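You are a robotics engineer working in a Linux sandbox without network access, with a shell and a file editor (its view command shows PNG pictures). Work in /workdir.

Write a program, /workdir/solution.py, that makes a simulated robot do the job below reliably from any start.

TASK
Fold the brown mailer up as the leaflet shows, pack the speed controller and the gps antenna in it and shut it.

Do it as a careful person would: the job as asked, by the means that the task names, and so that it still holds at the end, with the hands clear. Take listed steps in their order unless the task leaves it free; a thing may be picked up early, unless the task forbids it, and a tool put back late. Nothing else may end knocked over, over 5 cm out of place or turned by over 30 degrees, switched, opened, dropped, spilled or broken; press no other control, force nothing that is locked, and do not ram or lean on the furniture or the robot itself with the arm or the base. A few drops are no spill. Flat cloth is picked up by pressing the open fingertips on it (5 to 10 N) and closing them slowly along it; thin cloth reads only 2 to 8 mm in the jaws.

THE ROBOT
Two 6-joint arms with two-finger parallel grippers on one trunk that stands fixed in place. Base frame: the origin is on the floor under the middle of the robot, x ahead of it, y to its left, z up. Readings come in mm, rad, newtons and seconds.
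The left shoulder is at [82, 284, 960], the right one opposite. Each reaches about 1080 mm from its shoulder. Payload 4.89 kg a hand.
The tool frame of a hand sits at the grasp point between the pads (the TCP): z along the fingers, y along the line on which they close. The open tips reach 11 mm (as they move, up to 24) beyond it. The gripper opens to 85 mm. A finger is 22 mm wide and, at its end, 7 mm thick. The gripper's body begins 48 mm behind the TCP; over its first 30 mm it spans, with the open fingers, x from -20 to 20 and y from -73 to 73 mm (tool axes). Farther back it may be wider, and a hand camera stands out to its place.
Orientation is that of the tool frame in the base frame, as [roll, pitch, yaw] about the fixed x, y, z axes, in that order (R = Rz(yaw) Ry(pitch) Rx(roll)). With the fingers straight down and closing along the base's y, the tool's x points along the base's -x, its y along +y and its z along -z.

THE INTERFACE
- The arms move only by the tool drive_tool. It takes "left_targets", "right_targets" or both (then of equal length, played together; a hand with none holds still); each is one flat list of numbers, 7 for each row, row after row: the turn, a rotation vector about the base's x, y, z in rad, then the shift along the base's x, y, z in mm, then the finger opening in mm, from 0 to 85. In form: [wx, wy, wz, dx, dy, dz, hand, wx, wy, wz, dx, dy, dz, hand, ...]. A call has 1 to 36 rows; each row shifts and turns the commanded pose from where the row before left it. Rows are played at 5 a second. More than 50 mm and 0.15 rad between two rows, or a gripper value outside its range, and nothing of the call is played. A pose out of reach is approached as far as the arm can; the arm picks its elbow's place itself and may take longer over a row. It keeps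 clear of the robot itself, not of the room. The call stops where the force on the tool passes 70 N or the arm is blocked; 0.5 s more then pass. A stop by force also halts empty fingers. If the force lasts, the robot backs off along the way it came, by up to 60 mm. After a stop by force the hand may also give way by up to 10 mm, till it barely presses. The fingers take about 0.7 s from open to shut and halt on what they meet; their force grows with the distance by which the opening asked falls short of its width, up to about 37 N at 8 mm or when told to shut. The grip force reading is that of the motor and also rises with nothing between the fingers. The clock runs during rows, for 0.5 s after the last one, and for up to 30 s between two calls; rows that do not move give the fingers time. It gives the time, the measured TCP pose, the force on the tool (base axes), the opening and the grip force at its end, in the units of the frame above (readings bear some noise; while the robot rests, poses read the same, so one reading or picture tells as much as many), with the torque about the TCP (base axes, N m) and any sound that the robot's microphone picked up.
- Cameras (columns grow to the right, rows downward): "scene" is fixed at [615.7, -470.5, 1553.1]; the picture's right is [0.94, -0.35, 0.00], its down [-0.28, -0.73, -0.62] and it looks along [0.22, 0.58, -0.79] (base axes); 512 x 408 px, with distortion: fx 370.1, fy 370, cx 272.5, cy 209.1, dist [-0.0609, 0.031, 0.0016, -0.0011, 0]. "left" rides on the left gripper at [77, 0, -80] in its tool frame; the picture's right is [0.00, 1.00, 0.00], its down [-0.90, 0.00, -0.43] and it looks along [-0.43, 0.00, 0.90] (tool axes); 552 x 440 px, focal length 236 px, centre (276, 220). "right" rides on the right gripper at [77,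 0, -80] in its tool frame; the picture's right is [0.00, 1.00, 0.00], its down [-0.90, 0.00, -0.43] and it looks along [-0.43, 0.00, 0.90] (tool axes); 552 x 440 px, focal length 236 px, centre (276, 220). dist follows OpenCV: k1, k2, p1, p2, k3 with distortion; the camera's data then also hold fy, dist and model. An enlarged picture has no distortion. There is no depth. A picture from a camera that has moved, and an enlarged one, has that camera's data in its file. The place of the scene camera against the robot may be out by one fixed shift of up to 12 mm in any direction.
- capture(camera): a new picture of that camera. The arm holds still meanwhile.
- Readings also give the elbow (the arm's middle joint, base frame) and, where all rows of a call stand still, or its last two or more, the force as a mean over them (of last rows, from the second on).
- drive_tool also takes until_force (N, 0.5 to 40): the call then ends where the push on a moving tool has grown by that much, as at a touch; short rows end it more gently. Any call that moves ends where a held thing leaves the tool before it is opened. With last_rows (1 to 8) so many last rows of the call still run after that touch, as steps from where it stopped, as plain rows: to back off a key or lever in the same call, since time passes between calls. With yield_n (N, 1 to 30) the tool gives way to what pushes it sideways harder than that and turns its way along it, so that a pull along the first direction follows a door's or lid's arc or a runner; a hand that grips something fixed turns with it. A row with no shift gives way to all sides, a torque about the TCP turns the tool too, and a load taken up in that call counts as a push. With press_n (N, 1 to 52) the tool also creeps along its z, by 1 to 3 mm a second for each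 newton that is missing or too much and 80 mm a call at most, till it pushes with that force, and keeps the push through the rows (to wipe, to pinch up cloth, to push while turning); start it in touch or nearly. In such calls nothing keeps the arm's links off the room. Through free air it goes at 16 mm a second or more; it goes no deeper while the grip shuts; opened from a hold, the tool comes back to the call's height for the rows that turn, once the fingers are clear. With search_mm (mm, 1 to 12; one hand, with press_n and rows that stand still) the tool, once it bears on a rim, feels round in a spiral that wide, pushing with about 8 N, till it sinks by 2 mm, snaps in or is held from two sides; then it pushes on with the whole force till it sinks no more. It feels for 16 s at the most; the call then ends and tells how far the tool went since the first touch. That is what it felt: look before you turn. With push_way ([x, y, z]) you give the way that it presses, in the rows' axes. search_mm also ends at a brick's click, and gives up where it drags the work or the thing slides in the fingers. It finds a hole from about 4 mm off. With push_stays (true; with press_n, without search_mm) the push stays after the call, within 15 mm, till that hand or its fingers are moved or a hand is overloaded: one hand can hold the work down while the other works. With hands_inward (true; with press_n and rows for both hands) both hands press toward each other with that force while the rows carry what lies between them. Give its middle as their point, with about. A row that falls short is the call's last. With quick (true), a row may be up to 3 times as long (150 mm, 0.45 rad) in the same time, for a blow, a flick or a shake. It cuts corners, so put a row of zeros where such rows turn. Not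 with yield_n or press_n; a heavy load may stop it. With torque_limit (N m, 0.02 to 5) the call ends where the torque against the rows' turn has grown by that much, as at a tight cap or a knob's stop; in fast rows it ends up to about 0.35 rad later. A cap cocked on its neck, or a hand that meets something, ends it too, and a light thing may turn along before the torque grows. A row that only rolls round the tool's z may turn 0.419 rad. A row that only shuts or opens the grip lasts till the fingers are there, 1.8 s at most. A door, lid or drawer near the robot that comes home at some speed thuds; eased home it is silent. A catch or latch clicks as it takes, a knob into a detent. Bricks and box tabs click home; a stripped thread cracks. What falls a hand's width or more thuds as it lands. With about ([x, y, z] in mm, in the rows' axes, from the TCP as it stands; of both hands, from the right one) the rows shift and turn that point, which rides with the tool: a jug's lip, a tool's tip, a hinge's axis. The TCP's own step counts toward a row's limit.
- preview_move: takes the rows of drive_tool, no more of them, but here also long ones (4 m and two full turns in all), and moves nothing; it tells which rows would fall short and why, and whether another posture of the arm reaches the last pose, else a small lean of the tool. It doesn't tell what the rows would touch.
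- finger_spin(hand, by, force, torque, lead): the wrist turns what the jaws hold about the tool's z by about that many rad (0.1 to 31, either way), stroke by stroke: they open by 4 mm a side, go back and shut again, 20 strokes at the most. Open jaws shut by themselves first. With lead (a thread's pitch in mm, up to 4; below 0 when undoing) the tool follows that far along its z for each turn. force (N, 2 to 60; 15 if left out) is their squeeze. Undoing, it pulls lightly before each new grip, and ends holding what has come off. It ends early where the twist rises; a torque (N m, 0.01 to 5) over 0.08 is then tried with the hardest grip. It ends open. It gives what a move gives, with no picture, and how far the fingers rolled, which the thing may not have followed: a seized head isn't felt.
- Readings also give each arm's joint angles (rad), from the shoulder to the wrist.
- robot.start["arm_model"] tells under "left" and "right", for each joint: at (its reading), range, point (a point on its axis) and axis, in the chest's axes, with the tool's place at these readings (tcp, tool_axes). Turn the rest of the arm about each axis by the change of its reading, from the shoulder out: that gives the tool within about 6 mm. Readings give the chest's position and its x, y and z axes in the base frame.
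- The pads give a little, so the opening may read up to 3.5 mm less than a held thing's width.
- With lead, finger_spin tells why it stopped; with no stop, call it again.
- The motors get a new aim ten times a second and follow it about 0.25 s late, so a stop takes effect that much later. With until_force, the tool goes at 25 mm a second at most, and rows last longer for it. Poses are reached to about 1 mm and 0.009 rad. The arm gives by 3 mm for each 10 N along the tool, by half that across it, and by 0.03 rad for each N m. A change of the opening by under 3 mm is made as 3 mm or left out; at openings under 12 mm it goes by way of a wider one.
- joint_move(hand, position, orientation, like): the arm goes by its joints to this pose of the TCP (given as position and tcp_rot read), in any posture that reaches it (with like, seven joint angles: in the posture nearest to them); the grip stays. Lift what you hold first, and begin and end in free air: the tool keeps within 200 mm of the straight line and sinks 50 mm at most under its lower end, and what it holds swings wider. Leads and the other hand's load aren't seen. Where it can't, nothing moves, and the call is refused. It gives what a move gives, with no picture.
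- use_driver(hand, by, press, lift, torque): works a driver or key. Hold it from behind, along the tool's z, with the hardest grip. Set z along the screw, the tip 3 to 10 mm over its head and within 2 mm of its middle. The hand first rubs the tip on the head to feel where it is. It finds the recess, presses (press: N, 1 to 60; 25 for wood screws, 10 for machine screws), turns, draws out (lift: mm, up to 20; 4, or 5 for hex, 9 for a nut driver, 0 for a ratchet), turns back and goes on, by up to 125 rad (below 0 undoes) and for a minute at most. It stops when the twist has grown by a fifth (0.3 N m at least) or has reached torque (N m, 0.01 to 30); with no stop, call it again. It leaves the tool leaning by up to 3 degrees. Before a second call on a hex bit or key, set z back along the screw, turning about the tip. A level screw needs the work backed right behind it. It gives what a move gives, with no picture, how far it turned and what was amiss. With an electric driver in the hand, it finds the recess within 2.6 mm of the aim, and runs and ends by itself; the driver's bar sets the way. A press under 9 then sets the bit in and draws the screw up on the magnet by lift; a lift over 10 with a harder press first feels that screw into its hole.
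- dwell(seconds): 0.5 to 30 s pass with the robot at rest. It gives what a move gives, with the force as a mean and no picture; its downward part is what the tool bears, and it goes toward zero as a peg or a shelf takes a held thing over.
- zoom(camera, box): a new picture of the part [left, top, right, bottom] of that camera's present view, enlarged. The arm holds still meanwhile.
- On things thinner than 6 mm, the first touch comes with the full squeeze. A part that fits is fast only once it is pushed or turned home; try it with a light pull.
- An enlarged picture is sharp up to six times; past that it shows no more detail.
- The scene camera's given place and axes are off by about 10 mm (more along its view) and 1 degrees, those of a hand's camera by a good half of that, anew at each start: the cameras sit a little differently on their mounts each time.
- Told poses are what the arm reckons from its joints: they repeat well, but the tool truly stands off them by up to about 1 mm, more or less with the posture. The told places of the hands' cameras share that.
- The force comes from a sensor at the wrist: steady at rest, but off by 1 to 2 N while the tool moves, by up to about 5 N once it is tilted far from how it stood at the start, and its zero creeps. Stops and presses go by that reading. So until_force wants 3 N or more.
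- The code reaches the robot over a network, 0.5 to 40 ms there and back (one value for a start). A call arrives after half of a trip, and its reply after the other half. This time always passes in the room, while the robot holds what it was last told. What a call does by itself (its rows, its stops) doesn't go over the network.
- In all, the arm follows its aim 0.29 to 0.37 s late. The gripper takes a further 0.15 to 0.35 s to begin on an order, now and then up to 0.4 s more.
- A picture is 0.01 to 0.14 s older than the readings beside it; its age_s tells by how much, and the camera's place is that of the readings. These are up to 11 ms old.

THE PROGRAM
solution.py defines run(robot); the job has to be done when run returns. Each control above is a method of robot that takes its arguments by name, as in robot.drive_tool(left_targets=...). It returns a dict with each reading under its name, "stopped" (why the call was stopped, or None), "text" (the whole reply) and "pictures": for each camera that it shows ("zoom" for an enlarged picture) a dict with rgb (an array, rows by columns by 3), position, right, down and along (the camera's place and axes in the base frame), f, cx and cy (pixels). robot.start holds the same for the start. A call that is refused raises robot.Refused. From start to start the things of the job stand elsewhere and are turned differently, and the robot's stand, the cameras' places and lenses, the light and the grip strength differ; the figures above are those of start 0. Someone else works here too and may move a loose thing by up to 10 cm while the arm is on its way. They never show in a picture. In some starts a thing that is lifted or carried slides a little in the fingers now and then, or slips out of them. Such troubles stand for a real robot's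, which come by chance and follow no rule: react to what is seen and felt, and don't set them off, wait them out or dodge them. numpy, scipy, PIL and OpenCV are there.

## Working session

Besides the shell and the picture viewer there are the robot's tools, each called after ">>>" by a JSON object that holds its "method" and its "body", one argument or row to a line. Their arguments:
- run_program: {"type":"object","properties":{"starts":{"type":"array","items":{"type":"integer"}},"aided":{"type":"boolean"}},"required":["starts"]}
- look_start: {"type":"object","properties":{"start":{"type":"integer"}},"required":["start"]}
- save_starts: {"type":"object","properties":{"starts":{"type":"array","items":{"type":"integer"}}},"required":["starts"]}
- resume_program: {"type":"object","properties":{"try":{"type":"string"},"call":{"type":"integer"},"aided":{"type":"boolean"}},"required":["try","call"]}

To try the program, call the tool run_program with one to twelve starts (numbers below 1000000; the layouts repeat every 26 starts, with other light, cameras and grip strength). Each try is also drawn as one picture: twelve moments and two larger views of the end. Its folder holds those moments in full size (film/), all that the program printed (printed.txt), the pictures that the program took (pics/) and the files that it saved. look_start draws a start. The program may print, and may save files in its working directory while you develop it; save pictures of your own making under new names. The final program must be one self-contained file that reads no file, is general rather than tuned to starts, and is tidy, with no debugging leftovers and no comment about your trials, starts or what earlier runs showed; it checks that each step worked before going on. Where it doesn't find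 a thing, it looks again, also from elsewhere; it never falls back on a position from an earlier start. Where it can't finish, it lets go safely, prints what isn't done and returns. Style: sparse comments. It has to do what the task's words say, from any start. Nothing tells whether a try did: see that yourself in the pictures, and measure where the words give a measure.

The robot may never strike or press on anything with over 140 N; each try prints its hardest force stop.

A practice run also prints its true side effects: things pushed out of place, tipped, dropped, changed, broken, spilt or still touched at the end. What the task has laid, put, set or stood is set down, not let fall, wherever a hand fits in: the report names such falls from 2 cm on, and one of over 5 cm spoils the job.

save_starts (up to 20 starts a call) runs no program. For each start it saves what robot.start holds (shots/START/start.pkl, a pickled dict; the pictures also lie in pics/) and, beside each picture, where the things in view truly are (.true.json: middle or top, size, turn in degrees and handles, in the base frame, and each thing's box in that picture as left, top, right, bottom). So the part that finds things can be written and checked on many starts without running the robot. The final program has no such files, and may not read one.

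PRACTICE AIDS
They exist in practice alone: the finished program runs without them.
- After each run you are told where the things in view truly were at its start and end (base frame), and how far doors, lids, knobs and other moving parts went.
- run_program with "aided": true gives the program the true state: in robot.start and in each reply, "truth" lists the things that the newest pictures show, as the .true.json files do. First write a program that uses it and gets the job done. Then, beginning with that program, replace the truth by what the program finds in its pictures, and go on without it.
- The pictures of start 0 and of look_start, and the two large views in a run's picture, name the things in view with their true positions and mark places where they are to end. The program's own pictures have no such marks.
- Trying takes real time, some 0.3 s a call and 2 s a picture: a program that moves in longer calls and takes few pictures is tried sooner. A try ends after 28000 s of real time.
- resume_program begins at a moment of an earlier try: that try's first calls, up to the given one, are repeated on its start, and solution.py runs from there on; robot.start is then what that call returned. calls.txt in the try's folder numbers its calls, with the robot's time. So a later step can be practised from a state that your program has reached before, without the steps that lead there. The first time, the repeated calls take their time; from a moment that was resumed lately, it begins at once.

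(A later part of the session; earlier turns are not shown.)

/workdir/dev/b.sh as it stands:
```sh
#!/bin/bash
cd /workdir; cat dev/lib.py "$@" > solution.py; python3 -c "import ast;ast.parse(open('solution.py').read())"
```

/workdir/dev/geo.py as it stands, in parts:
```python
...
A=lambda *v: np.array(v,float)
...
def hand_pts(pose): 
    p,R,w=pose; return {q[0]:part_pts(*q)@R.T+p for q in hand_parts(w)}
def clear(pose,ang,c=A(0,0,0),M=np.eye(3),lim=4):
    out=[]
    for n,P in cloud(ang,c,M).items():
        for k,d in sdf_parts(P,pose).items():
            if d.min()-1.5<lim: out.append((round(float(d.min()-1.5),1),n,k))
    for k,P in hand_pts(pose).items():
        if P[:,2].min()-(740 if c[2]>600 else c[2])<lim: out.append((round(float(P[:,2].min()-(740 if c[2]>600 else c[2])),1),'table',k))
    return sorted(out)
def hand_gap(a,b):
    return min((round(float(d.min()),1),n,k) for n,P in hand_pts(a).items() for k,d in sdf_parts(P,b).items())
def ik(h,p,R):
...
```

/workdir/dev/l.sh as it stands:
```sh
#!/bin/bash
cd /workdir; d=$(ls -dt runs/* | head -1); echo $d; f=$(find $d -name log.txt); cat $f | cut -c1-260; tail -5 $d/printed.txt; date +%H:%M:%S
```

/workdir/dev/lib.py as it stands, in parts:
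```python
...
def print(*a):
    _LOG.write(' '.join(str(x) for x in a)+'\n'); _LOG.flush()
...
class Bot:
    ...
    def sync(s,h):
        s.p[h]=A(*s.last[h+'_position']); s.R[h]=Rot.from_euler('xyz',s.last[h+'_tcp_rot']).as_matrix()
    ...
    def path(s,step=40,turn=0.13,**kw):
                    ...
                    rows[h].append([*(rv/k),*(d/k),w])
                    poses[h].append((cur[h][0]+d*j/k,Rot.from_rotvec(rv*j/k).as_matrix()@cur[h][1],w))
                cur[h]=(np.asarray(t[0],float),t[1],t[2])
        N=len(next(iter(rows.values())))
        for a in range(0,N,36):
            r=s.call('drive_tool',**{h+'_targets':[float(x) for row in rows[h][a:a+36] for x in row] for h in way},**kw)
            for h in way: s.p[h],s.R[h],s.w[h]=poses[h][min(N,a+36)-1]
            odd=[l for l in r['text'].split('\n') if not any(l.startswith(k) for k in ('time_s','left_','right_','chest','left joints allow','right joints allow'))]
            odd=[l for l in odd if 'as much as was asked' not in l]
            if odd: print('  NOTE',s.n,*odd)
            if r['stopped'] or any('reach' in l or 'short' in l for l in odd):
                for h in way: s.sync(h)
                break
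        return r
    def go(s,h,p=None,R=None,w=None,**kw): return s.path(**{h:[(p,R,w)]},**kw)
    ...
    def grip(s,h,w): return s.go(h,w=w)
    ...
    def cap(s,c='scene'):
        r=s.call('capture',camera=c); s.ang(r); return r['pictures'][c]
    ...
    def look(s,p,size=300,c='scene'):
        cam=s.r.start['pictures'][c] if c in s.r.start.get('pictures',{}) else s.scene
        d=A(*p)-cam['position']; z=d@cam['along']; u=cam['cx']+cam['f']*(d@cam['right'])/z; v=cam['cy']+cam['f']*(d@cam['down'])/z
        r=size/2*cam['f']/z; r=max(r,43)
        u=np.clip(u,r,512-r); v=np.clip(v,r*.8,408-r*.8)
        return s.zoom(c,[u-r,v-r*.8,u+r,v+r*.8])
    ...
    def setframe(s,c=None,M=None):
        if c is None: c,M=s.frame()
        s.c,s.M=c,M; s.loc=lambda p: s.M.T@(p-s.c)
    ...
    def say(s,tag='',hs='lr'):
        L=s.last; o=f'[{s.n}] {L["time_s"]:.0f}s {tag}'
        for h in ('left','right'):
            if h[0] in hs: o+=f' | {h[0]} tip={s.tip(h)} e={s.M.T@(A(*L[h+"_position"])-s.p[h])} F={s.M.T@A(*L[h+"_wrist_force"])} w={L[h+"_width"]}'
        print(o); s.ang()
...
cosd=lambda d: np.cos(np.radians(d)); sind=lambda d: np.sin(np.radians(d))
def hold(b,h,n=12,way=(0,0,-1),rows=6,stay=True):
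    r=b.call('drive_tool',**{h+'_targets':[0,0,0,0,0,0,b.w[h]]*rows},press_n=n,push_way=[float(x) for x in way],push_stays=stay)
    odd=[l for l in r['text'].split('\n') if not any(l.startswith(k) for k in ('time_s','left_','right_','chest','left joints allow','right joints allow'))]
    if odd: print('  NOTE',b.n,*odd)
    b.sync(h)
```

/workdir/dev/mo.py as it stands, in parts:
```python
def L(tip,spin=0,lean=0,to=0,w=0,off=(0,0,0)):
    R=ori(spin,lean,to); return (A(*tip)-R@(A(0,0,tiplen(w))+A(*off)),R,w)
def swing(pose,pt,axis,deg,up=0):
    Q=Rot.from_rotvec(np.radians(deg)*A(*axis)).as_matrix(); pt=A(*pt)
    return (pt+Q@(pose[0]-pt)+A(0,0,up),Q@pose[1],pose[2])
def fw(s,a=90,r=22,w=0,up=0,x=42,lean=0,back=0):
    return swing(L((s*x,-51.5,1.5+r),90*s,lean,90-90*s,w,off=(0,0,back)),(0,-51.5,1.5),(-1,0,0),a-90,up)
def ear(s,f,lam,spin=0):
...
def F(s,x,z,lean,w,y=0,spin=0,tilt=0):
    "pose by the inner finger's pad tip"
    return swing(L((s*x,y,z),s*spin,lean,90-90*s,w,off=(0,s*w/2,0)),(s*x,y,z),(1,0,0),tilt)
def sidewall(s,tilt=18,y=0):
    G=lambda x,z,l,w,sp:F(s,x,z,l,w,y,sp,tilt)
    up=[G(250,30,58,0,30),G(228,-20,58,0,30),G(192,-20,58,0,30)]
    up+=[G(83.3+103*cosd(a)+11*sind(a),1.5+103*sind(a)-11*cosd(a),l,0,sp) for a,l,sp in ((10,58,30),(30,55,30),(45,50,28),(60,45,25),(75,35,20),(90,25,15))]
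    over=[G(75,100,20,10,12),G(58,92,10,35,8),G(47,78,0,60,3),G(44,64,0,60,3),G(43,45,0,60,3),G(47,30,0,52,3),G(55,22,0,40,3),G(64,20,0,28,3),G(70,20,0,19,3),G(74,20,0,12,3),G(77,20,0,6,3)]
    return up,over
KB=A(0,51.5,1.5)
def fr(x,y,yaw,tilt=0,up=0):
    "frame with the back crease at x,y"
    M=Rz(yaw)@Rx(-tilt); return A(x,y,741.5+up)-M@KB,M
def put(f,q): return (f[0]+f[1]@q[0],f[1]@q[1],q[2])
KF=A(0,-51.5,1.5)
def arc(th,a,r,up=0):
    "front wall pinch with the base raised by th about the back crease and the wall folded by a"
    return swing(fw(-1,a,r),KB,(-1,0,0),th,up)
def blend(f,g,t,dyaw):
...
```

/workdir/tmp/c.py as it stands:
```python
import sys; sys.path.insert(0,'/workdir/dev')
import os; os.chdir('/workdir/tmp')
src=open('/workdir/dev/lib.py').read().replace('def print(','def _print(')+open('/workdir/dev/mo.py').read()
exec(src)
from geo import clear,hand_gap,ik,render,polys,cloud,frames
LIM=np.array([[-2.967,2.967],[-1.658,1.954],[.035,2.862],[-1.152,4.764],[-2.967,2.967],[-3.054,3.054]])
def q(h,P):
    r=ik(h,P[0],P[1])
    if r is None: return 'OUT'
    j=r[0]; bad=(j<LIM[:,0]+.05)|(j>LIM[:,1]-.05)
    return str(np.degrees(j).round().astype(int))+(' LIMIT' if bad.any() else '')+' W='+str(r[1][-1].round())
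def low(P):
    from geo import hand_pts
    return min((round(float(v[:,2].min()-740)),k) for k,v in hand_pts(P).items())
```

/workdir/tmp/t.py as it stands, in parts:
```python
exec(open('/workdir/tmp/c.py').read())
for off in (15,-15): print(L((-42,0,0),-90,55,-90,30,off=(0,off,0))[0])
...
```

```bash
cd /workdir; cat > tmp/a.py <<'E'
exec(open('/workdir/tmp/c.py').read())
r=26; XC=730; g=fr(XC,0,90); out=[]
for ln in (50,58,64):
 for to in (50,65,80):
  for sp in range(0,360,30):
    Lp=put(g,L((62,102,12),sp,ln,to))
    from geo import hand_pts
    hp=hand_pts(Lp); z0=min(hp['pad+'][:,2].min(),hp['pad-'][:,2].min()); zz=min(v[:,2].min() for k,v in hp.items() if k[:3] not in('pad','bac'))
    if zz<z0+6: continue
    Lp=(Lp[0]-A(0,0,z0-743),Lp[1],0); tm=0
    for t in range(90,141,4):
      cl=[c for c in clear(Lp,{'BW':t,'FW':0},*fr(XC,0,90,t),lim=8) if c[1] not in('BW','LID','table','rbe','rw','TF')]
      if cl: break
      tm=t
    if tm>=110: out.append((tm,ln,to,sp,round(zz-z0),cl[:1],hand_gap(put(g,swing(fw(-1,0,r,lean=25),KB,(-1,0,0),tm)),Lp),q('left',Lp)))
for o in sorted(out,reverse=True)[:12]: print(o)
E
python3 tmp/a.py
```

```text
(126, 58, 80, 300, 8, [(-0.9, 'rfe', 'coup-')], (38.1, 'foll+', 'cam'), '[ 23  57 111 225 101 137] W=[457. 101. 895.]')
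(126, 58, 65, 210, 7, [(-1.1, 'rfe', 'plug')], (80.3, 'pad+', 'coup-'), '[ 16  56 114 228  83  50] W=[475. 157. 894.]')
(122, 58, 65, 300, 11, [(2.8, 'rfe', 'coup-')], (70.1, 'inner+', 'cam'), '[ 16  56 114 228  83 140] W=[475. 157. 895.]')
(122, 58, 65, 30, 7, [(6.0, 'rfe', 'cam')], (84.4, 'pad+', 'coup+'), '[  16   56  114  228   83 -130] W=[475. 157. 894.]')
(122, 50, 80, 210, 11, [(-1.8, 'rfe', 'plug')], (58.9, 'pad+', 'coup-'), '[ 23  52 112 213 100  48] W=[479.  97. 924.]')
(118, 58, 80, 330, 13, [(3.8, 'FW', 'cam')], (65.1, 'pad+', 'cam'), '[ 23  57 111 225 101 167] W=[457. 101. 895.]')
(118, 58, 80, 30, 10, [(3.1, 'rfe', 'cam')], (73.1, 'pad+', 'coup+'), '[  23   57  111  225  101 -133] W=[457. 101. 895.]')
(118, 58, 50, 300, 13, [(2.3, 'row', 'coup-')], (96.0, 'pad+', 'cam'), '[ 10  56 115 224  65 143] W=[507. 207. 895.]')
(118, 50, 80, 300, 15, [(4.4, 'rfe', 'coup-')], (37.1, 'foll+', 'cam'), '[ 23  52 112 213 100 138] W=[479.  97. 924.]')
(118, 50, 80, 270, 12, [(3.4, 'FW', 'coup-')], (47.6, 'coup+', 'cam'), '[ 23  52 112 213 100 108] W=[479.  97. 921.]')
(118, 50, 80, 240, 12, [(4.4, 'FW', 'coup-')], (69.2, 'pad+', 'coup-'), '[ 23  52 112 213 100  78] W=[479.  97. 922.]')
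(118, 50, 80, 120, 15, [(4.4, 'rfe', 'coup+')], (73.1, 'pad+', 'plug'), '[ 23  52 112 213 100 -42] W=[479.  97. 924.]')
```

```bash
cd /workdir; cat >> dev/lib.py <<'E'
def settle(b,h):
    b.sync(h)
E
cat > tmp/a.py <<'E'
exec(open('/workdir/tmp/c.py').read())
r=26
for Y in (-40,):
  g=fr(765,Y,90,90); H=put(g,fw(-1,90,r,lean=25)); up,over=sidewall(1); print(q('right',H), q('right',put(fr(765,Y,90),fw(-1,90,r,lean=25))))
  for P in up+over:
    P=put(g,P); print(P[0],q('left',P),low(P),hand_gap(H,P))
E
python3 tmp/a.py
cat > dev/e14.py <<'E'
def run(robot):
    b=Bot(robot); b.scene=b.cap(); E=630; r=26; b.w['right']=0; b.w['left']=0
    def mv(h,*q,**k): return b.mv(h,*[put((b.c,b.M),x) for x in q],**k)
    b.setframe(*fr(713,-2,90))
    Q=lambda z:L((110,0,z),90,40,0)
    mv('left',L((160,0,90),90,40,0),Q(14)); hold(b,'left',15); b.say('press')
    b.grip('right',14); mv('right',fw(-1,90,r,14,lean=25)); b.grip('right',0); b.say('repinch')
    mv('left',L((200,0,90),90,40,0)); settle(b,'left'); b.go('left',A(620,430,900),b.R['left'])
    b.mv('right',put(fr(765,-40,90),fw(-1,90,r,lean=25,up=.5))); b.say('slid','r')
    for T in (30,60,90):
        b.mv('right',*[put(fr(765,-40,90,t),fw(-1,90,r,lean=25)) for t in range(T-25,T+1,5)]); b.say(T,'r')
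    g=fr(765,-40,90,90,-2); b.setframe(*fr(765,-40,90,90)); b.mv('right',put(g,fw(-1,90,r,lean=25))); b.say('down','r'); b.look(b.c,400)
    up,over=sidewall(1)
    mv('left',*up[:3]); b.say('behind'); b.cap('left')
    for i in (3,5,7): mv('left',*up[i:i+2]); b.say('up','l')
    for P in over: mv('left',P); b.say('over')
    b.cap('left'); b.grip('left',0); b.say('shut'); b.grip('left',30); b.say('open')
    b.go('left',b.p['left']-90*b.R['left'][:,2]); b.say('out'); b.cap('left')
E
dev/b.sh dev/mo.py dev/e14.py
```

```text
[ 11  67 101 258  76 -90] W=[ 498. -195.  844.] [  6  61  54 117  65 -83] W=[ 868. -195. 1009.]
[724.3 230.5 797. ] [ -16   66  102  225   17 -166] W=[602. 436. 837.] (14, 'coup-') (279.9, 'pad+', 'pad+')
[774.3 208.5 797. ] [ -12   68   91  222   20 -161] W=[652. 414. 837.] (14, 'coup-') (261.3, 'pad+', 'pad+')
[774.3 172.5 797. ] [  -9   69   90  225   24 -157] W=[652. 378. 837.] (14, 'coup-') (226.5, 'pad+', 'pad+')
[745.7 167.2 797. ] [  -9   68   95  229   24 -157] W=[624. 372. 837.] (14, 'coup-') (217.9, 'pad+', 'pad+')
[709.8 157.8 797.3] [  -8   66  102  236   28 -155] W=[578. 356. 840.] (16, 'coup-') (209.8, 'pad+', 'pad+')
[685.1 142.5 797.8] [  -5   65  108  243   35 -155] W=[537. 328. 846.] (18, 'plug') (199.5, 'pad+', 'pad+')
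[665.  121.5 798.3] [  -1   64  112  248   44 -155] W=[502. 293. 851.] (19, 'plug') (178.8, 'plug', 'back+')
[649.5  94.5 799.1] [   7   62  115  251   62 -157] W=[461. 233. 860.] (21, 'plug') (151.2, 'plug', 'back+')
[641.1  64.5 799.8] [  17   62  114  249   81 -160] W=[433. 167. 868.] (22, 'plug') (116.4, 'plug', 'coup+')
[645.9  48.  798.6] [  21   62  112  246   90 -162] W=[430. 131. 869.] (22, 'plug') (92.3, 'plug', 'coup+')
[654.8  39.1 796.8] [  27   62  107  240  106 -164] W=[428.  81. 870.] (22, 'plug') (65.4, 'plug', 'coup+')
[669.8  37.  797.4] [  31   63  101  233  119 -167] W=[440.  37. 872.] (24, 'plug') (43.7, 'plug', 'coup+')
[683.8  34.  797.4] [  30   63   99  231  119 -167] W=[454.  34. 872.] (24, 'plug') (38.7, 'plug', 'coup+')
[702.8  33.  797.4] [  29   64   96  230  118 -167] W=[473.  33. 872.] (24, 'plug') (36.6, 'plug', 'coup+')
[716.3  33.  798.1] [  29   64   94  228  117 -167] W=[486.  33. 873.] (25, 'plug') (41.9, 'plug', 'coup+')
[722.6  35.  799. ] [  28   64   94  228  117 -168] W=[492.  35. 874.] (26, 'plug') (49.1, 'plug', 'drv+')
[723.5  38.  799.7] [  28   64   94  228  117 -168] W=[493.  38. 874.] (27, 'plug') (54.9, 'plug', 'drv+')
[723.2  39.5 800.1] [  28   64   94  228  116 -168] W=[493.  39. 875.] (27, 'plug') (58.3, 'plug', 'drv+')
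[723.1  40.  800.3] [  28   64   94  228  116 -168] W=[493.  40. 875.] (27, 'plug') (60.6, 'plug', 'drv+')
[723.2  40.  800.4] [  28   64   94  228  116 -168] W=[493.  40. 875.] (27, 'plug') (62.5, 'plug', 'drv+')
```

>>> {"method": "resume_program", "body": {
  "try": "021_start21",
  "call": 66,
  "aided": true
}}

```text
start 21: the program ran to its end; ended at 174 s after 35 calls; force stops 0; side effects: rp mailer front is still touched; picture: runs/022_start21/film.png
truly, at the start (base frame, mm): brown mailer middle [763.0, -111.0, 741.0], turned -99.0 degrees; speed controller middle [878.0, 175.0, 748.0], turned -142.0 degrees; brown mailer inside top [767.0, -112.0, 743.0], turned -99.0 degrees; gps antenna middle [714.0, -391.0, 748.0], turned 34.0 degrees
truly, at the end (base frame, mm): brown mailer middle [767.0, -40.0, 793.0], turned 90.0 degrees; speed controller middle [892.0, 201.0, 748.0], turned -175.0 degrees; brown mailer inside top [765.0, -40.0, 789.0], turned 90.0 degrees; gps antenna middle [714.0, -391.0, 748.0], turned 34.0 degrees; brown mailer front wall middle [736.0, -40.0, 844.0], turned to 89.1 degrees (shut 90.0, open 0.0); brown mailer left front ear middle [737.0, -143.0, 844.0], turned to 0.2 degrees (shut 90.0, open 0.0); brown mailer right lid wing middle [659.0, 53.0, 742.0], turned to 1.3 degrees (shut 90.0, open 0.0); brown mailer left outer wall middle [766.0, -153.0, 793.0], turned to 0.9 degrees (shut 90.0, open 0.0); brown mailer right front ear middle [737.0, 40.0, 822.0], turned to 88.4 degrees (shut 90.0, open 0.0); brown mailer back wall middle [738.0, -40.0, 741.0], turned to 91.4 degrees (shut 90.0, open 0.0); brown mailer left back ear middle [740.0, -143.0, 742.0], turned to 0.3 degrees (shut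 90.0, open 0.0); brown mailer left wall top middle [766.0, -186.0, 793.0], turned to 0.0 degrees (shut 90.0, open 0.0); brown mailer lid middle [659.0, -40.0, 742.0], turned to 0.2 degrees (shut 90.0, open 0.0); brown mailer right back ear middle [740.0, 40.0, 764.0], turned to 87.6 degrees (shut 90.0, open 0.0); brown mailer left lid wing middle [659.0, -134.0, 742.0], turned to 0.3 degrees (shut 90.0, open 0.0); brown mailer tuck flap middle [583.0, -40.0, 742.0], turned to -0.0 degrees (shut 90.0, open 0.0)
truly, parts that move: brown mailer front wall turns from 90 (shut) to 0 (open) degrees: 87.4 at the start, 16.2 to 90.5 on the way, 89.1 at the end; brown mailer left front ear turns from 90 (shut) to 0 (open) degrees: 0.2 at the start, 0.2 to 0.2 on the way, 0.2 at the end; brown mailer left outer wall turns from 90 (shut) to 0 (open) degrees: 0.1 at the start, -1 to 1 on the way, 0.9 at the end; brown mailer left wall top turns from 90 (shut) to 0 (open) degrees: 0 at the start, 0 to 0 on the way, 0 at the end; brown mailer right front ear turns from 90 (shut) to 0 (open) degrees: 0 at the start, -49.1 to 172 on the way, 88.4 at the end; brown mailer back wall turns from 90 (shut) to 0 (open) degrees: 0.2 at the start, -0 to 119.6 on the way, 91.4 at the end; brown mailer left inner wall turns from 90 (shut) to 0 (open) degrees: 0 at the start, 0 to 0 on the way, 0 at the end; brown mailer left back ear turns from 90 (shut) to 0 (open) degrees: 0.3 at the start, 0.3 to 0.3 on the way, 0.3 at the end
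```

```bash
cd /workdir; dev/l.sh
```

```text
runs/022_start21
      ([764.0, -2.0, 742.0], 90.0, 0) rfe=88 FW=90 row=-1 rwt=1 riw=1 rbe=88 low=1 BW=50 rw=1 ?
[3] 131s press | l tip=[109.1  -0.5   9.5] e=[0. 0. 0.] F=[ 2.1  5.5 15.9] w=0.0 | r tip=[-40.6 -50.8  27.1] e=[ 0.1  0.2 -0.2] F=[-0.4 -1.1  0.5] w=2.9
      ([764.0, -2.0, 741.0], 90.0, 0) rfe=88 FW=90 rwt=1 riw=1 rbe=88 low=1 BW=50 rw=1 ?
[6] 135s repinch | l tip=[109.   -1.    9.5] e=[-0.1 -0.5  0. ] F=[ 0.4  3.5 15.4] w=0.0 | r tip=[-41.3 -51.4  27.7] e=[0.6 0.  0. ] F=[1.5 0.5 2.4] w=2.9
      ([764.0, -2.0, 741.0], 90.0, 0) rfe=88 FW=89 rwt=1 riw=1 rbe=88 low=1 BW=50 rw=1 ?
[9] 140s slid | r tip=[ -80.4 -103.9   27.5] e=[-0.6 -0.5 -0.4] F=[1.3 1.8 5.8] w=3.1
      ([817.0, -41.0, 742.0], 90.0, 0) rfe=88 FW=89 rbe=88 low=1 BW=50 ?
[10] 142s 30 | r tip=[-79.6 -77.3  75.3] e=[ 0.3 -0.5 -0.2] F=[ 0.7 -1.3  1.7] w=2.9
      ([810.0, -40.0, 767.0], 90.0, 29) rfe=88 FW=90 rbe=88 low=1 BW=50 ?
[11] 144s 60 | r tip=[-79.5 -30.1 104.2] e=[ 0.4 -0.4  0.4] F=[2.2 0.1 3.6] w=2.9
      ([792.0, -40.0, 787.0], 90.0, 60) rfe=88 FW=90 row=-2 rbe=88 low=1 BW=59 ?
[12] 146s 90 | r tip=[-79.5  25.  104.2] e=[ 0.4 -0.4 -0.4] F=[1.5 1.3 3.4] w=2.9
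      ([766.0, -41.0, 793.0], 90.0, 90) rfe=88 FW=90 rbe=88 low=1 BW=90 ?
[13] 146s down | r tip=[-41.5 -51.1  27.5] e=[ 0.4 -1.4  0.1] F=[ 2.9 -4.9  1.8] w=2.9
      ([766.0, -41.0, 793.0], 90.0, 90) rfe=88 FW=90 rbe=88 low=1 BW=90 ?
      ([766.0, -41.0, 793.0], 90.0, 90) rfe=88 FW=90 rbe=88 low=1 BW=90 ?
  NOTE 15 the left forearm leant on something, up to 39 N hardest press of base, trunk or arm so far: 34 N stops so far: 1 stopped in row 20 (left hand): the arm was blocked (forearm on something outside); the commanded pose is now the measured one
[15] 152s behind | l tip=[233.4  -4.7   4.1] e=[0. 0. 0.] F=[4.1 2.5 0.4] w=0.0 | r tip=[-41.6 -51.1  27.5] e=[ 0.3 -1.4  0.1] F=[ 3.6 -3.8  2.3] w=2.9
      ([766.0, -41.0, 793.0], 90.0, 91) rfe=88 FW=89 row=-4 rwt=1 riw=1 low=1 BW=91 ?rbe
      ([766.0, -41.0, 793.0], 90.0, 91) rfe=88 FW=89 row=-4 rwt=1 riw=1 low=1 BW=91 ?rbe
  NOTE 17 hardest press of base, trunk or arm so far: 34 N stops so far: 1
[17] 153s up | l tip=[178.3   0.2  44.2] e=[0.3 0.2 0.7] F=[3.8 1.4 0. ] w=0.0
      ([767.0, -41.0, 793.0], 90.0, 91) rfe=88 FW=89 row=-4 rwt=1 riw=1 rbe=88 low=1 BW=91 ?
  NOTE 18 hardest press of base, trunk or arm so far: 34 N stops so far: 1
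[18] 154s up | l tip=[144.9  -0.5  85.5] e=[ 0.5 -0.4  0.3] F=[3.9 0.8 0.2] w=0.0
      ([767.0, -41.0, 793.0], 90.0, 91) rfe=88 FW=89 row=-4 rwt=1 riw=1 rbe=88 low=1 BW=91 rw=1 ?
  NOTE 19 hardest press of base, trunk or arm so far: 34 N stops so far: 1
[19] 156s up | l tip=[ 94.4   0.5 105. ] e=[0.2 0.5 0.4] F=[ 3.8 -0.6 -0.2] w=0.0
      ([767.0, -41.0, 793.0], 90.0, 91) rfe=88 FW=89 row=-4 rbe=88 low=1 BW=91 rw=1 ?
  NOTE 20 hardest press of base, trunk or arm so far: 34 N stops so far: 1
[20] 157s over | l tip=[79.9  2.  99.2] e=[0.3 0.5 0.5] F=[ 4.  -0.8 -0.3] w=9.9 | r tip=[-41.9 -51.3  27.3] e=[ 0.  -1.6 -0.1] F=[ 4.  -3.9  2.1] w=2.9
      ([767.0, -41.0, 793.0], 90.0, 91) rfe=88 FW=89 rbe=88 low=1 BW=91 rw=1 ?row
  NOTE 21 hardest press of base, trunk or arm so far: 34 N stops so far: 1
[21] 158s over | l tip=[74.8  3.6 90.4] e=[-0.3  0.4  0.5] F=[ 3.9 -1.5 -0.5] w=34.8 | r tip=[-42.  -51.3  27.4] e=[-0.1 -1.6 -0. ] F=[ 4.6 -4.1  2. ] w=2.9
      ([767.0, -41.0, 793.0], 90.0, 91) rfe=88 FW=89 row=-4 rbe=88 low=1 BW=91 rw=1 ?
  NOTE 22 hardest press of base, trunk or arm so far: 34 N stops so far: 1
[22] 160s over | l tip=[77.3  1.5 79.2] e=[0.3 0.  0.7] F=[ 3.8 -2.3 -0.3] w=60.1 | r tip=[-42.  -51.3  27.3] e=[-0.1 -1.6 -0.1] F=[ 3.7 -3.9  2.3] w=2.9
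      ([767.0, -41.0, 793.0], 90.0, 91) rfe=88 FW=89 row=-4 rwt=1 rbe=88 low=1 BW=91 rw=1 ?
  NOTE 23 hardest press of base, trunk or arm so far: 34 N stops so far: 1
[23] 161s over | l tip=[74.2  1.9 64.6] e=[0.2 0.4 0.1] F=[ 3.5 -2.6 -0.1] w=60.1 | r tip=[-42.  -51.3  27.3] e=[-0.1 -1.6 -0.1] F=[ 3.7 -3.7  2.7] w=2.9
      ([767.0, -41.0, 793.0], 90.0, 91) rfe=88 FW=89 row=-4 rwt=1 rbe=88 low=1 BW=91 rw=1 ?
  NOTE 24 hardest press of base, trunk or arm so far: 34 N stops so far: 1
[24] 161s over | l tip=[73.   1.3 46.2] e=[ 0.  -0.2  0.7] F=[ 3.1 -2.2 -0.6] w=60.1 | r tip=[-42.  -51.3  27.4] e=[-0.1 -1.6 -0. ] F=[ 3.6 -4.   2.5] w=2.9
      ([767.0, -41.0, 793.0], 90.0, 91) rfe=88 FW=89 row=-4 rwt=1 rbe=88 low=1 BW=91 rw=1 ?
  NOTE 25 hardest press of base, trunk or arm so far: 34 N stops so far: 1
[25] 163s over | l tip=[72.9  1.6 30.7] e=[-0.1  0.3  0.3] F=[ 3.9 -2.5 -0.1] w=52.0 | r tip=[-42.  -51.3  27.4] e=[-0.1 -1.6 -0. ] F=[ 3.4 -3.7  2.3] w=2.9
      ([767.0, -41.0, 793.0], 90.0, 91) rfe=88 FW=89 row=-4 rwt=1 rbe=88 low=1 BW=91 rw=1 ?
  NOTE 26 hardest press of base, trunk or arm so far: 34 N stops so far: 1
[26] 164s over | l tip=[75.1  1.8 23.2] e=[0.1 0.8 0.9] F=[ 3.3 -2.1 -0.5] w=40.0 | r tip=[-42.  -51.3  27.3] e=[-0.1 -1.6 -0.1] F=[ 3.6 -3.5  2.3] w=2.9
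      ([767.0, -41.0, 793.0], 90.0, 91) rfe=88 FW=89 row=-4 rwt=1 riw=1 rbe=88 low=1 BW=91 rw=1 ?
  NOTE 27 hardest press of base, trunk or arm so far: 34 N stops so far: 1
[27] 166s over | l tip=[78.4  0.9 20.9] e=[0.4 0.2 0.6] F=[ 3.4 -2.4  0.1] w=28.1 | r tip=[-42.  -51.3  27.3] e=[-0.1 -1.6 -0.1] F=[ 3.4 -3.7  2.3] w=2.9
      ([767.0, -41.0, 793.0], 90.0, 91) rfe=88 FW=89 row=-4 rwt=1 riw=1 rbe=88 low=1 BW=91 rw=1 ?
  NOTE 28 hardest press of base, trunk or arm so far: 34 N stops so far: 1
[28] 167s over | l tip=[79.5  1.  20.5] e=[0.  0.6 0.4] F=[ 2.9 -2.3 -0.1] w=18.7 | r tip=[-42.  -51.3  27.3] e=[-0.1 -1.6 -0.1] F=[ 3.7 -4.   2.4] w=2.9
      ([767.0, -41.0, 793.0], 90.0, 91) rfe=88 FW=89 row=-4 rwt=1 riw=1 rbe=88 low=1 BW=91 rw=1 ?
  NOTE 29 hardest press of base, trunk or arm so far: 34 N stops so far: 1
[29] 168s over | l tip=[79.5  1.  20.4] e=[-0.5  0.7  0.3] F=[ 3.2 -2.2 -0.1] w=12.0 | r tip=[-42.  -51.3  27.3] e=[-0.1 -1.6 -0.1] F=[ 3.6 -3.6  2.3] w=2.9
      ([767.0, -41.0, 793.0], 90.0, 91) rfe=88 FW=89 row=-4 rwt=1 riw=1 rbe=88 low=1 BW=91 rw=1 ?
  NOTE 30 hardest press of base, trunk or arm so far: 34 N stops so far: 1
[30] 170s over | l tip=[80.4  0.9 20.4] e=[0.4 0.8 0.3] F=[ 2.7 -2.6 -0.6] w=6.0 | r tip=[-42.  -51.3  27.3] e=[-0.1 -1.6 -0.1] F=[ 3.5 -3.8  2.4] w=2.9
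      ([767.0, -41.0, 793.0], 90.0, 91) rfe=88 FW=89 row=-4 rwt=1 riw=1 rbe=88 low=1 BW=91 rw=1 ?
      ([767.0, -41.0, 793.0], 90.0, 91) rfe=88 FW=89 row=-4 rwt=1 riw=1 rbe=88 low=1 BW=91 rw=1 ?
  NOTE 32 hardest press of base, trunk or arm so far: 34 N stops so far: 1
[32] 171s shut | l tip=[79.9  0.9 20.5] e=[0.  0.8 0.4] F=[ 1.5 -2.5 -0.3] w=3.6 | r tip=[-41.8 -51.3  27.2] e=[ 0.1 -1.6 -0.2] F=[ 4.2 -3.7  1.8] w=2.9
      ([767.0, -40.0, 793.0], 90.0, 91) rfe=89 FW=89 row=-4 rwt=1 riw=1 rbe=90 low=1 BW=91 rw=1 ?
  NOTE 33 hardest press of base, trunk or arm so far: 34 N stops so far: 1
[33] 172s open | l tip=[80.   0.6 21.1] e=[0.  0.7 0.4] F=[ 3.4 -2.5 -0.1] w=29.9 | r tip=[-41.8 -51.3  27.2] e=[ 0.1 -1.6 -0.2] F=[ 4.  -3.8  2. ] w=2.9
      ([767.0, -40.0, 793.0], 90.0, 91) rfe=88 FW=89 row=-4 rwt=1 riw=1 rbe=88 low=1 BW=91 rw=1 ?
  NOTE 34 hardest press of base, trunk or arm so far: 34 N stops so far: 1
[34] 174s out | l tip=[ 80.2 -27.7 107. ] e=[0.2 0.2 0.7] F=[ 3.2 -2.2 -0.3] w=29.9 | r tip=[-41.8 -51.3  27.4] e=[ 0.1 -1.6 -0. ] F=[ 3.7 -3.3  1.9] w=2.9
      ([767.0, -40.0, 793.0], 90.0, 91) rfe=88 FW=89 rbe=88 low=1 BW=91 rw=1 ?row
      ([767.0, -40.0, 793.0], 90.0, 91) rfe=88 FW=89 rbe=88 low=1 BW=91 rw=1 ?row
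15:39:13
```

```bash
cd /workdir
cat >> tmp/c.py <<'E'
def arm(h,P,E=555):
    r=ik(h,P[0],P[1])
    if r is None: return -999
    p=r[1]; pts=np.vstack([np.linspace(p[2],p[3],20),np.linspace(p[3],p[4]+(p[4]-p[3])*.35,8),np.linspace(p[4],p[5],6)])
    dx=E-pts[:,0]; dz=pts[:,2]-740
    d=np.where((dx>0)&(dz>0),np.hypot(dx,dz),np.maximum(dx,dz)); return int(d.min()-45)
E
cat >> dev/mo.py <<'E'
def backwall(s,y=5):
    G=lambda x,z,l,w,sp,t:F(s,x,z,l,w,y,sp,t)
    p,R,w=G(180,-28,0,0,30,90)
    up=[(p+A(0,-100,0),R,w),(p,R,w)]
    up+=[G(83.3+100*cosd(a)+d*sind(a),1.5+100*sind(a)-d*cosd(a),l,0,sp,t) for a,d,l,sp,t in ((10,20,3,28,88),(25,20,8,25,82),(45,18,15,22,70),(60,16,20,20,60),(75,13,22,17,52),(90,11,20,15,45))]
    over=[G(75,100,15,10,12,38),G(58,92,8,35,8,30),G(47,78,0,60,3,25)]+[G(x,z,0,w,2,22) for x,z,w in ((44,64,60),(43,45,60),(47,30,52),(55,22,40),(64,20,28),(70,20,19),(74,20,12),(77,20,6))]
    return up,over
E
cat > tmp/a.py <<'E'
exec(open('/workdir/tmp/c.py').read())
r=26
g=fr(765,-40,90,90); H=put(g,fw(-1,90,r,lean=25)); print(q('right',H),arm('right',H))
up,over=sidewall(1); print([arm('left',put(g,(up[0][0]*(1-t)+t*up[1][0],up[0][1],0)),630) for t in (0,.5,1)])
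up,over=backwall(1)
for i,P in enumerate(up+over):
    a=([0,0,10,25,45,60,75,90]+[90]*20)[i]
    ang={'FW':90,'BW':90,'rfe':88,'rbe':88,'row':a}
    if i>=8: ang.update(rwt=90,riw=90)
    P=put(g,P); print(q('left',P),low(P),arm('left',P),hand_gap(H,P)[0],clear(P,ang,*g,lim=5)[:3])
E
python3 tmp/a.py; cut -c1-60 runs/022_start21/calls.txt | sed -n '78,82p'
```

```text
[ 11  67 101 258  76 -90] W=[ 498. -195.  844.] -12
[24, -3, -28]
[  11   45   62  106   90 -139] W=[ 795.  140. 1154.] (148, 'pad+') 369 206.9 []
[  11   50   67  117   90 -139] W=[ 794.  140. 1054.] (48, 'pad+') 269 172.2 [(-0.0, 'riw', 'coup-'), (1.6, 'riw', 'foll-'), (4.3, 'riw', 'inner-')]
[  10   45   77  125   87 -142] W=[ 758.  159. 1054.] (47, 'pad-') 264 169.6 [(-4.4, 'riw', 'inner-'), (-2.7, 'riw', 'coup-'), (-2.7, 'riw', 'foll-')]
[   9   40   90  139   83 -146] W=[ 704.  179. 1049.] (46, 'pad-') 248 168.3 [(-4.5, 'riw', 'inner+'), (-4.4, 'riw', 'inner-'), (1.3, 'riw', 'coup+')]
[   9   37  105  164   78 -149] W=[ 619.  196. 1030.] (43, 'pad-') 207 172.1 [(-7.0, 'riw', 'foll+'), (-7.0, 'riw', 'inner+'), (-2.8, 'riw', 'coup+')]
[  10   38  114  184   75 -151] W=[ 561.  198. 1005.] (41, 'pad-') 172 152.3 [(-7.2, 'riw', 'foll+'), (-3.5, 'riw', 'coup+'), (0.2, 'riw', 'back+')]
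[  12   41  117  199   76 -153] W=[520. 181. 983.] (39, 'pad-') 149 127.8 [(-2.6, 'riw', 'foll+'), (-2.2, 'riw', 'coup+'), (-1.2, 'riw', 'back+')]
[  17   45  117  209   83 -153] W=[488. 145. 965.] (38, 'pad-') 131 99.2 [(-1.2, 'riw', 'back+'), (0.8, 'riw', 'pad+'), (2.0, 'riw', 'foll+')]
[  22   49  114  217   93 -154] W=[464. 109. 945.] (34, 'pad-') 113 78.5 []
[  27   54  110  223  105 -158] W=[448.  72. 916.] (31, 'pad-') 86 60.5 []
[  30   59  104  224  117 -163] W=[451.  37. 897.] (33, 'plug') 61 42.9 []
[  30   61  100  226  118 -166] W=[460.  34. 885.] (28, 'plug') 42 38.1 []
[  29   62   98  225  117 -166] W=[479.  33. 885.] (28, 'plug') 29 36.8 []
[  28   62   96  223  116 -167] W=[492.  33. 886.] (29, 'plug') 22 42.6 []
[  28   62   95  223  116 -167] W=[499.  35. 887.] (30, 'plug') 19 50.0 []
[  28   62   95  223  116 -167] W=[500.  38. 887.] (30, 'plug') 20 55.8 []
[  28   62   96  223  115 -167] W=[499.  39. 887.] (31, 'plug') 20 59.2 [(3.8, 'row', 'pad-'), (4.0, 'rwt', 'pad-'), (4.7, 'riw', 'pad+')]
[  28   62   96  223  115 -167] W=[499.  40. 888.] (31, 'plug') 20 61.5 [(0.7, 'riw', 'pad+'), (0.8, 'row', 'pad-'), (1.3, 'rwt', 'pad-')]
[  28   62   96  223  115 -167] W=[499.  40. 888.] (31, 'plug') 20 63.4 [(-2.2, 'riw', 'pad+'), (-2.2, 'row', 'pad-'), (-0.7, 'riw', 'inner+')]
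78 145.5 s drive_tool
79 146.3 s drive_tool
80 146.3 s zoom
81 151.7 s drive_tool
82 151.8 s capture
```

```bash
cd /workdir; sed -i "s/odd=\[l for l in odd if 'as much as was asked' not in l\]/odd=[l for l in odd if 'as much as was asked' not in l and 'so far' not in l]/" dev/lib.py
cat > dev/e15.py <<'E'
def run(robot):
    b=Bot(robot); b.scene=b.cap(); E=630; r=26; b.w['right']=0; b.w['left']=0
    def mv(h,*q,**k): return b.mv(h,*[put((b.c,b.M),x) for x in q],**k)
    b.setframe(*fr(765,-40,90,90))
    up,over=backwall(1)
    mv('left',*up[:2]); b.say('behind','l')
    for i in (2,5): mv('left',*up[i:i+3]); b.say('up','l')
    for P in over: mv('left',P); b.say('over','l')
    b.cap('left'); b.grip('left',30); b.say('open')
    b.go('left',b.p['left']-90*b.R['left'][:,2]); b.say('out'); b.cap('left')
E
dev/b.sh dev/mo.py dev/e15.py
```

```text
(no output)
```

>>> {"method": "resume_program", "body": {
  "try": "022_start21",
  "call": 80,
  "aided": true
}}

```text
start 21: the program ran to its end; ended at 169 s after 19 calls; force stops 0; side effects: rp mailer front is still touched; rp mailer right inner is still touched; picture: runs/023_start21/film.png
truly, at the start (base frame, mm): brown mailer middle [763.0, -111.0, 741.0], turned -99.0 degrees; speed controller middle [878.0, 175.0, 748.0], turned -142.0 degrees; brown mailer inside top [767.0, -112.0, 743.0], turned -99.0 degrees; gps antenna middle [714.0, -391.0, 748.0], turned 34.0 degrees
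truly, at the end (base frame, mm): brown mailer middle [785.0, -69.0, 793.0], turned 120.0 degrees; speed controller middle [892.0, 201.0, 748.0], turned -175.0 degrees; brown mailer inside top [784.0, -70.0, 789.0], turned 120.0 degrees; gps antenna middle [714.0, -391.0, 748.0], turned 34.0 degrees; brown mailer front wall middle [760.0, -84.0, 844.0], turned to 91.5 degrees (shut 90.0, open 0.0); brown mailer right inner wall middle [649.0, -1.0, 793.0], turned to 1.6 degrees (shut 90.0, open 0.0); brown mailer right wall top middle [681.0, 1.0, 793.0], turned to 1.8 degrees (shut 90.0, open 0.0); brown mailer right front ear middle [721.0, -13.0, 821.0], turned to 88.4 degrees (shut 90.0, open 0.0); brown mailer right outer wall middle [714.0, 2.0, 793.0], turned to 61.1 degrees (shut 90.0, open 0.0); brown mailer lid middle [691.0, -124.0, 742.0], turned to 0.0 degrees (shut 90.0, open 0.0); brown mailer back wall middle [760.0, -84.0, 741.0], turned to 90.2 degrees (shut 90.0, open 0.0); brown mailer right back ear middle [721.0, -13.0, 764.0], turned to 87.6 degrees (shut 90.0, open 0.0); brown mailer right lid wing middle [644.0, -43.0, 742.0], turned to 0.4 degrees (shut 90.0, open 0.0); brown mailer left front ear middle [812.0, -172.0, 844.0], turned to 0.2 degrees (shut 90.0, open 0.0); brown mailer left lid wing middle [738.0, -205.0, 742.0], turned to 0.7 degrees (shut 90.0, open 0.0); brown mailer left outer wall middle [842.0, -167.0, 793.0], turned to 0.0 degrees (shut 90.0, open 0.0)
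truly, parts that move: brown mailer front wall turns from 90 (shut) to 0 (open) degrees: 90 at the start, 81.6 to 91.5 on the way, 91.5 at the end; brown mailer left front ear turns from 90 (shut) to 0 (open) degrees: 0.2 at the start, 0.2 to 0.2 on the way, 0.2 at the end; brown mailer right front ear turns from 90 (shut) to 0 (open) degrees: 88.3 at the start, 87.6 to 89.4 on the way, 88.4 at the end; brown mailer left outer wall turns from 90 (shut) to 0 (open) degrees: 0.8 at the start, 0 to 1.2 on the way, 0 at the end; brown mailer right back ear turns from 90 (shut) to 0 (open) degrees: 87.7 at the start, 87.6 to 89.3 on the way, 87.6 at the end; brown mailer right wall top turns from 90 (shut) to 0 (open) degrees: 0.9 at the start, -10.3 to 17.9 on the way, 1.8 at the end; brown mailer right outer wall turns from 90 (shut) to 0 (open) degrees: -0.8 at the start, -4.3 to 88.2 on the way, 61.1 at the end; brown mailer right inner wall turns from 90 (shut) to 0 (open) degrees: 0.7 at the start, -11.2 to 8.8 on the way, 1.6 at the end
```

```bash
cd /workdir; dev/l.sh
```

```text
runs/023_start21
      ([766.0, -41.0, 793.0], 90.0, 90) rfe=88 FW=90 rbe=88 low=1 BW=90 ?
[2] 150s behind | l tip=[180.1  -0.9 -29.8] e=[-0.1 -5.9 -1.8] F=[  1.2 -12.7   0.6] w=0.0
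      ([766.0, -41.0, 793.0], 90.0, 90) rfe=88 FW=90 row=-4 riw=1 rbe=88 low=1 BW=90 ?
[3] 151s up | l tip=[167.3   4.8  59. ] e=[ 0.5 -0.2 -0.4] F=[ 2.5 -0.1 -0.6] w=0.0
      ([767.0, -39.0, 794.0], 91.0, 93) rfe=88 FW=88 row=44 rwt=8 riw=6 rbe=88 low=1 BW=93 rw=1 ?
[4] 153s up | l tip=[104.4   2.2 103.5] e=[ 9.9 -2.9  2. ] F=[32.4 -6.3  9.6] w=0.0
      ([767.0, -44.0, 797.0], 103.0, 97) rfe=88 FW=85 row=57 rwt=18 riw=9 rbe=88 low=1 BW=93 lbe=1 LID=4 rw=-2 ?
[5] 155s over | l tip=[ 88.2   2.5 104.2] e=[ 8.6 -4.1  4.4] F=[ 32.7 -10.3  15.1] w=5.7
      ([772.0, -53.0, 797.0], 109.0, 97) rfe=88 FW=86 row=58 rwt=16 riw=7 rbe=88 low=1 BW=93 lw=1 LID=4 rw=-2 ?
[6] 156s over | l tip=[81.5  1.7 97.2] e=[ 7.3 -6.7  6.1] F=[ 31.8 -16.2  19.3] w=32.8
      ([781.0, -62.0, 798.0], 115.0, 97) rfe=88 FW=86 row=59 rwt=15 riw=7 rbe=88 BW=93 lw=1 LID=4 rw=-2 ?
[7] 157s over | l tip=[79.7  0.9 85.2] e=[ 3.9 -5.3  6.7] F=[ 25.3 -13.1  21.3] w=59.5
      ([789.0, -65.0, 797.0], 124.0, 97) rfe=88 FW=88 row=61 rwt=13 riw=3 rbe=88 BW=93 lw=1 LID=4 rw=-2 ?
[8] 158s over | l tip=[75.3  5.2 67.3] e=[ 2.  -0.7  2.9] F=[14.3 -5.2  9.8] w=60.1
      ([789.0, -60.0, 798.0], 129.0, 97) rfe=88 FW=88 row=73 riw=-9 rbe=89 BW=93 lw=1 LID=4 rw=-3 ?
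[9] 158s over | l tip=[74.4  6.3 47.9] e=[1.7 0.4 2.5] F=[10.8 -2.3  8.1] w=60.3
      ([786.0, -63.0, 795.0], 129.0, 92) rfe=89 FW=91 row=78 rwt=-10 riw=-11 rbe=89 BW=91 lw=1 LID=1 rw=2 ?
[10] 160s over | l tip=[73.4  6.  30.3] e=[ 0.4  0.2 -0.1] F=[ 6.1 -1.8  3.1] w=52.5
      ([786.0, -70.0, 793.0], 121.0, 90) rfe=89 FW=92 row=88 rwt=1 rbe=89 BW=90 lw=1 ?
[11] 161s over | l tip=[74.8  5.4 22.3] e=[-0.1 -0.1 -0. ] F=[ 4.2 -2.5  1.4] w=40.3
      ([786.0, -70.0, 793.0], 120.0, 90) rfe=89 FW=92 row=86 rwt=1 rbe=89 BW=90 lw=1 ?
[12] 163s over | l tip=[78.1  5.4 19.4] e=[ 0.1 -0.  -0.7] F=[ 3.  -2.5  0. ] w=28.3
      ([785.0, -70.0, 793.0], 120.0, 90) rfe=89 FW=92 row=81 rwt=1 rbe=89 BW=90 lw=1 ?
[13] 164s over | l tip=[79.7  5.7 19.1] e=[ 0.3  0.4 -1. ] F=[ 3.1 -2.3 -0.5] w=19.2
      ([785.0, -70.0, 793.0], 120.0, 90) rfe=89 FW=92 row=80 rwt=1 rbe=89 BW=90 lw=1 ?
[14] 166s over | l tip=[79.7  5.6 19.1] e=[-0.2  0.5 -1. ] F=[ 3.2 -2.3 -0.5] w=12.5
      ([785.0, -70.0, 793.0], 120.0, 90) rfe=89 FW=92 row=80 rwt=1 rbe=89 BW=90 lw=1 ?
[15] 167s over | l tip=[79.7  5.5 19.1] e=[-0.2  0.5 -0.9] F=[ 2.9 -2.4 -0.4] w=6.8
      ([785.0, -70.0, 793.0], 120.0, 90) rfe=89 FW=92 row=80 rwt=1 rbe=89 BW=90 lw=1 ?
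      ([785.0, -70.0, 793.0], 120.0, 90) rfe=89 FW=92 row=80 rwt=1 rbe=89 BW=90 lw=1 ?
[17] 168s open | l tip=[79.8  5.3 19.8] e=[-0.1  0.5 -0.8] F=[ 3.8 -2.3 -0.4] w=29.6 | r tip=[-41.9 -49.8  26.7] e=[-0.3  1.5 -0.6] F=[ 2.1 -4.1  1.4] w=3.1
      ([785.0, -69.0, 793.0], 120.0, 90) rfe=89 FW=92 row=80 rwt=2 riw=1 rbe=89 BW=90 lw=1 ?
[18] 169s out | l tip=[ 80.6 -28.8 103.2] e=[ 0.7  0.2 -0.8] F=[ 3.4 -2.1 -0.7] w=29.6 | r tip=[-41.9 -49.8  26.6] e=[-0.3  1.5 -0.7] F=[ 1.9 -4.   0.9] w=3.1
      ([785.0, -69.0, 793.0], 120.0, 90) rfe=88 FW=92 row=61 rwt=2 riw=2 rbe=88 BW=90 lw=1 ?
      ([785.0, -69.0, 793.0], 120.0, 90) rfe=88 FW=92 row=61 rwt=2 riw=2 rbe=88 BW=90 lw=1 ?
15:42:52
```

```bash
cd /workdir
python3 - <<'E'
s=open('/workdir/dev/mo.py').read()
s=s.replace("p,R,w=G(180,-28,0,0,30,90)","p,R,w=G(180,-40,0,0,30,90)")
s=s.replace('''def arc(th,a,r,up=0):''','''def arc(th,a,r,up=0,lean=0,w=0):''').replace("swing(fw(-1,a,r),KB","swing(fw(-1,a,r,w,lean=lean),KB")
open('/workdir/dev/mo.py','w').write(s)
E
cat > dev/e16.py <<'E'
def run(robot):
    b=Bot(robot); b.scene=b.cap(); E=630; r=26; b.w['right']=0; b.w['left']=0
    def mv(h,*q,**k): return b.mv(h,*[put((b.c,b.M),x) for x in q],**k)
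    b.setframe(*fr(750,-20,90)); mv('right',fw(-1,90,r,up=.5)); b.say('slid','r')
    Q=lambda z,k=0:L((62+.4*k,102+.9*k,z),210,58,65)
    mv('left',Q(110,30),Q(40),Q(16)); hold(b,'left',15); b.say('press')
    r=15; A25=lambda t,a,up=0,w=0:arc(t,a,r,up,25,w)
    b.grip('right',14); mv('right',A25(0,90,0,14)); b.grip('right',0); b.say('repinch')
    for ts in (range(5,56,5),range(60,101,5),range(105,126,5)):
        mv('right',*[A25(t,max(90-t,-3)) for t in ts]); b.say(ts[-1])
    b.look(b.c,400)
    mv('right',*[A25(t,max(90-t,-3)) for t in (115,105,95,85,75)]); b.say('75')
    mv('left',Q(30,10),L((170,140,50),210,58,65),L((280,160,90),210,58,65)); settle(b,'left'); b.say('left')
    mv('right',*[A25(t,90-t) for t in range(70,-1,-5)],*[A25(0,a,.5) for a in (97,104,111,118)]); b.say('118','r')
    mv('right',*[A25(0,a,.5) for a in (111,104,97,90,85)]); b.say('85','r'); b.cap('right')
    def ear2(*a):
        P=ear(*a); return [(p-A(0,0,3),R,w) for p,R,w in P]
    for f,lam in ((-1,5),(1,35)):
        P=ear2(1,f,lam,30); mv('left',*P[:3]); b.say('ear0','l'); mv('left',*P[3:-2]); b.say('ear','l'); mv('left',*P[-2:]); b.say('out','l')
    b.go('left',A(620,330,950),b.R['left'])
    mv('right',*[A25(t,85) for t in range(5,86,5)],A25(85,85,-3)); b.say('back','r')
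    b.setframe(*fr(750,-20,90,85)); up,over=backwall(1)
    mv('left',*up[:2]); b.say('behind')
    for i in (2,4,6): mv('left',*up[i:i+2]); b.say('up')
    b.setframe(*fr(750,-20,90)); mv('right',A25(89,88,-3)); b.setframe(*fr(750,-20,90,89)); b.say('square')
    for P in over: mv('left',P); b.say('over','l')
    b.cap('left'); b.grip('left',30); b.say('open')
    b.go('left',b.p['left']-90*b.R['left'][:,2]); b.say('out'); b.cap('left')
E
dev/b.sh dev/mo.py dev/e16.py
```

```text
(no output)
```

>>> {"method": "resume_program", "body": {
  "try": "020_start21",
  "call": 42,
  "aided": true
}}

```text
start 21: the program ran to its end; ended at 158 s after 44 calls; force stops 0; side effects: rp mailer front is still touched; picture: runs/024_start21/film.png
truly, at the start (base frame, mm): brown mailer middle [763.0, -111.0, 741.0], turned -99.0 degrees; speed controller middle [878.0, 175.0, 748.0], turned -142.0 degrees; brown mailer inside top [767.0, -112.0, 743.0], turned -99.0 degrees; gps antenna middle [714.0, -391.0, 748.0], turned 34.0 degrees
truly, at the end (base frame, mm): brown mailer middle [751.0, -26.0, 794.0], turned 88.0 degrees; speed controller middle [886.0, 202.0, 748.0], turned -167.0 degrees; brown mailer inside top [750.0, -26.0, 790.0], turned 88.0 degrees; gps antenna middle [714.0, -391.0, 748.0], turned 34.0 degrees; brown mailer front wall middle [721.0, -25.0, 846.0], turned to 86.8 degrees (shut 90.0, open 0.0); brown mailer left front ear middle [719.0, -128.0, 845.0], turned to 0.2 degrees (shut 90.0, open 0.0); brown mailer right wall top middle [694.0, 56.0, 793.0], turned to 78.1 degrees (shut 90.0, open 0.0); brown mailer right lid wing middle [646.0, 71.0, 745.0], turned to 0.5 degrees (shut 90.0, open 0.0); brown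 mailer left outer wall middle [748.0, -139.0, 793.0], turned to -0.6 degrees (shut 90.0, open 0.0); brown mailer right front ear middle [723.0, 55.0, 824.0], turned to 89.4 degrees (shut 90.0, open 0.0); brown mailer right inner wall middle [721.0, 51.0, 793.0], turned to 101.1 degrees (shut 90.0, open 0.0); brown mailer right outer wall middle [724.0, 58.0, 793.0], turned to 89.6 degrees (shut 90.0, open 0.0); brown mailer back wall middle [722.0, -25.0, 742.0], turned to 91.0 degrees (shut 90.0, open 0.0); brown mailer left wall top middle [747.0, -172.0, 793.0], turned to 0.0 degrees (shut 90.0, open 0.0); brown mailer left back ear middle [721.0, -127.0, 742.0], turned to 0.5 degrees (shut 90.0, open 0.0); brown mailer lid middle [643.0, -23.0, 744.0], turned to 3.1 degrees (shut 90.0, open 0.0)
truly, parts that move: brown mailer front wall turns from 90 (shut) to 0 (open) degrees: 87.4 at the start, 0.3 to 116.8 on the way, 86.8 at the end; brown mailer left front ear turns from 90 (shut) to 0 (open) degrees: 0.2 at the start, 0.2 to 0.2 on the way, 0.2 at the end; brown mailer left outer wall turns from 90 (shut) to 0 (open) degrees: 0.1 at the start, -0.6 to 0.1 on the way, -0.6 at the end; brown mailer left wall top turns from 90 (shut) to 0 (open) degrees: 0 at the start, 0 to 0 on the way, 0 at the end; brown mailer right front ear turns from 90 (shut) to 0 (open) degrees: 0 at the start, 0 to 172 on the way, 89.4 at the end; brown mailer back wall turns from 90 (shut) to 0 (open) degrees: 0.2 at the start, -0.1 to 120.9 on the way, 91 at the end; brown mailer left inner wall turns from 90 (shut) to 0 (open) degrees: 0 at the start, 0 to 0 on the way, 0 at the end; brown mailer left back ear turns from 90 (shut) to 0 (open) degrees: 0.3 at the start, 0.3 to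 0.5 on the way, 0.5 at the end
```

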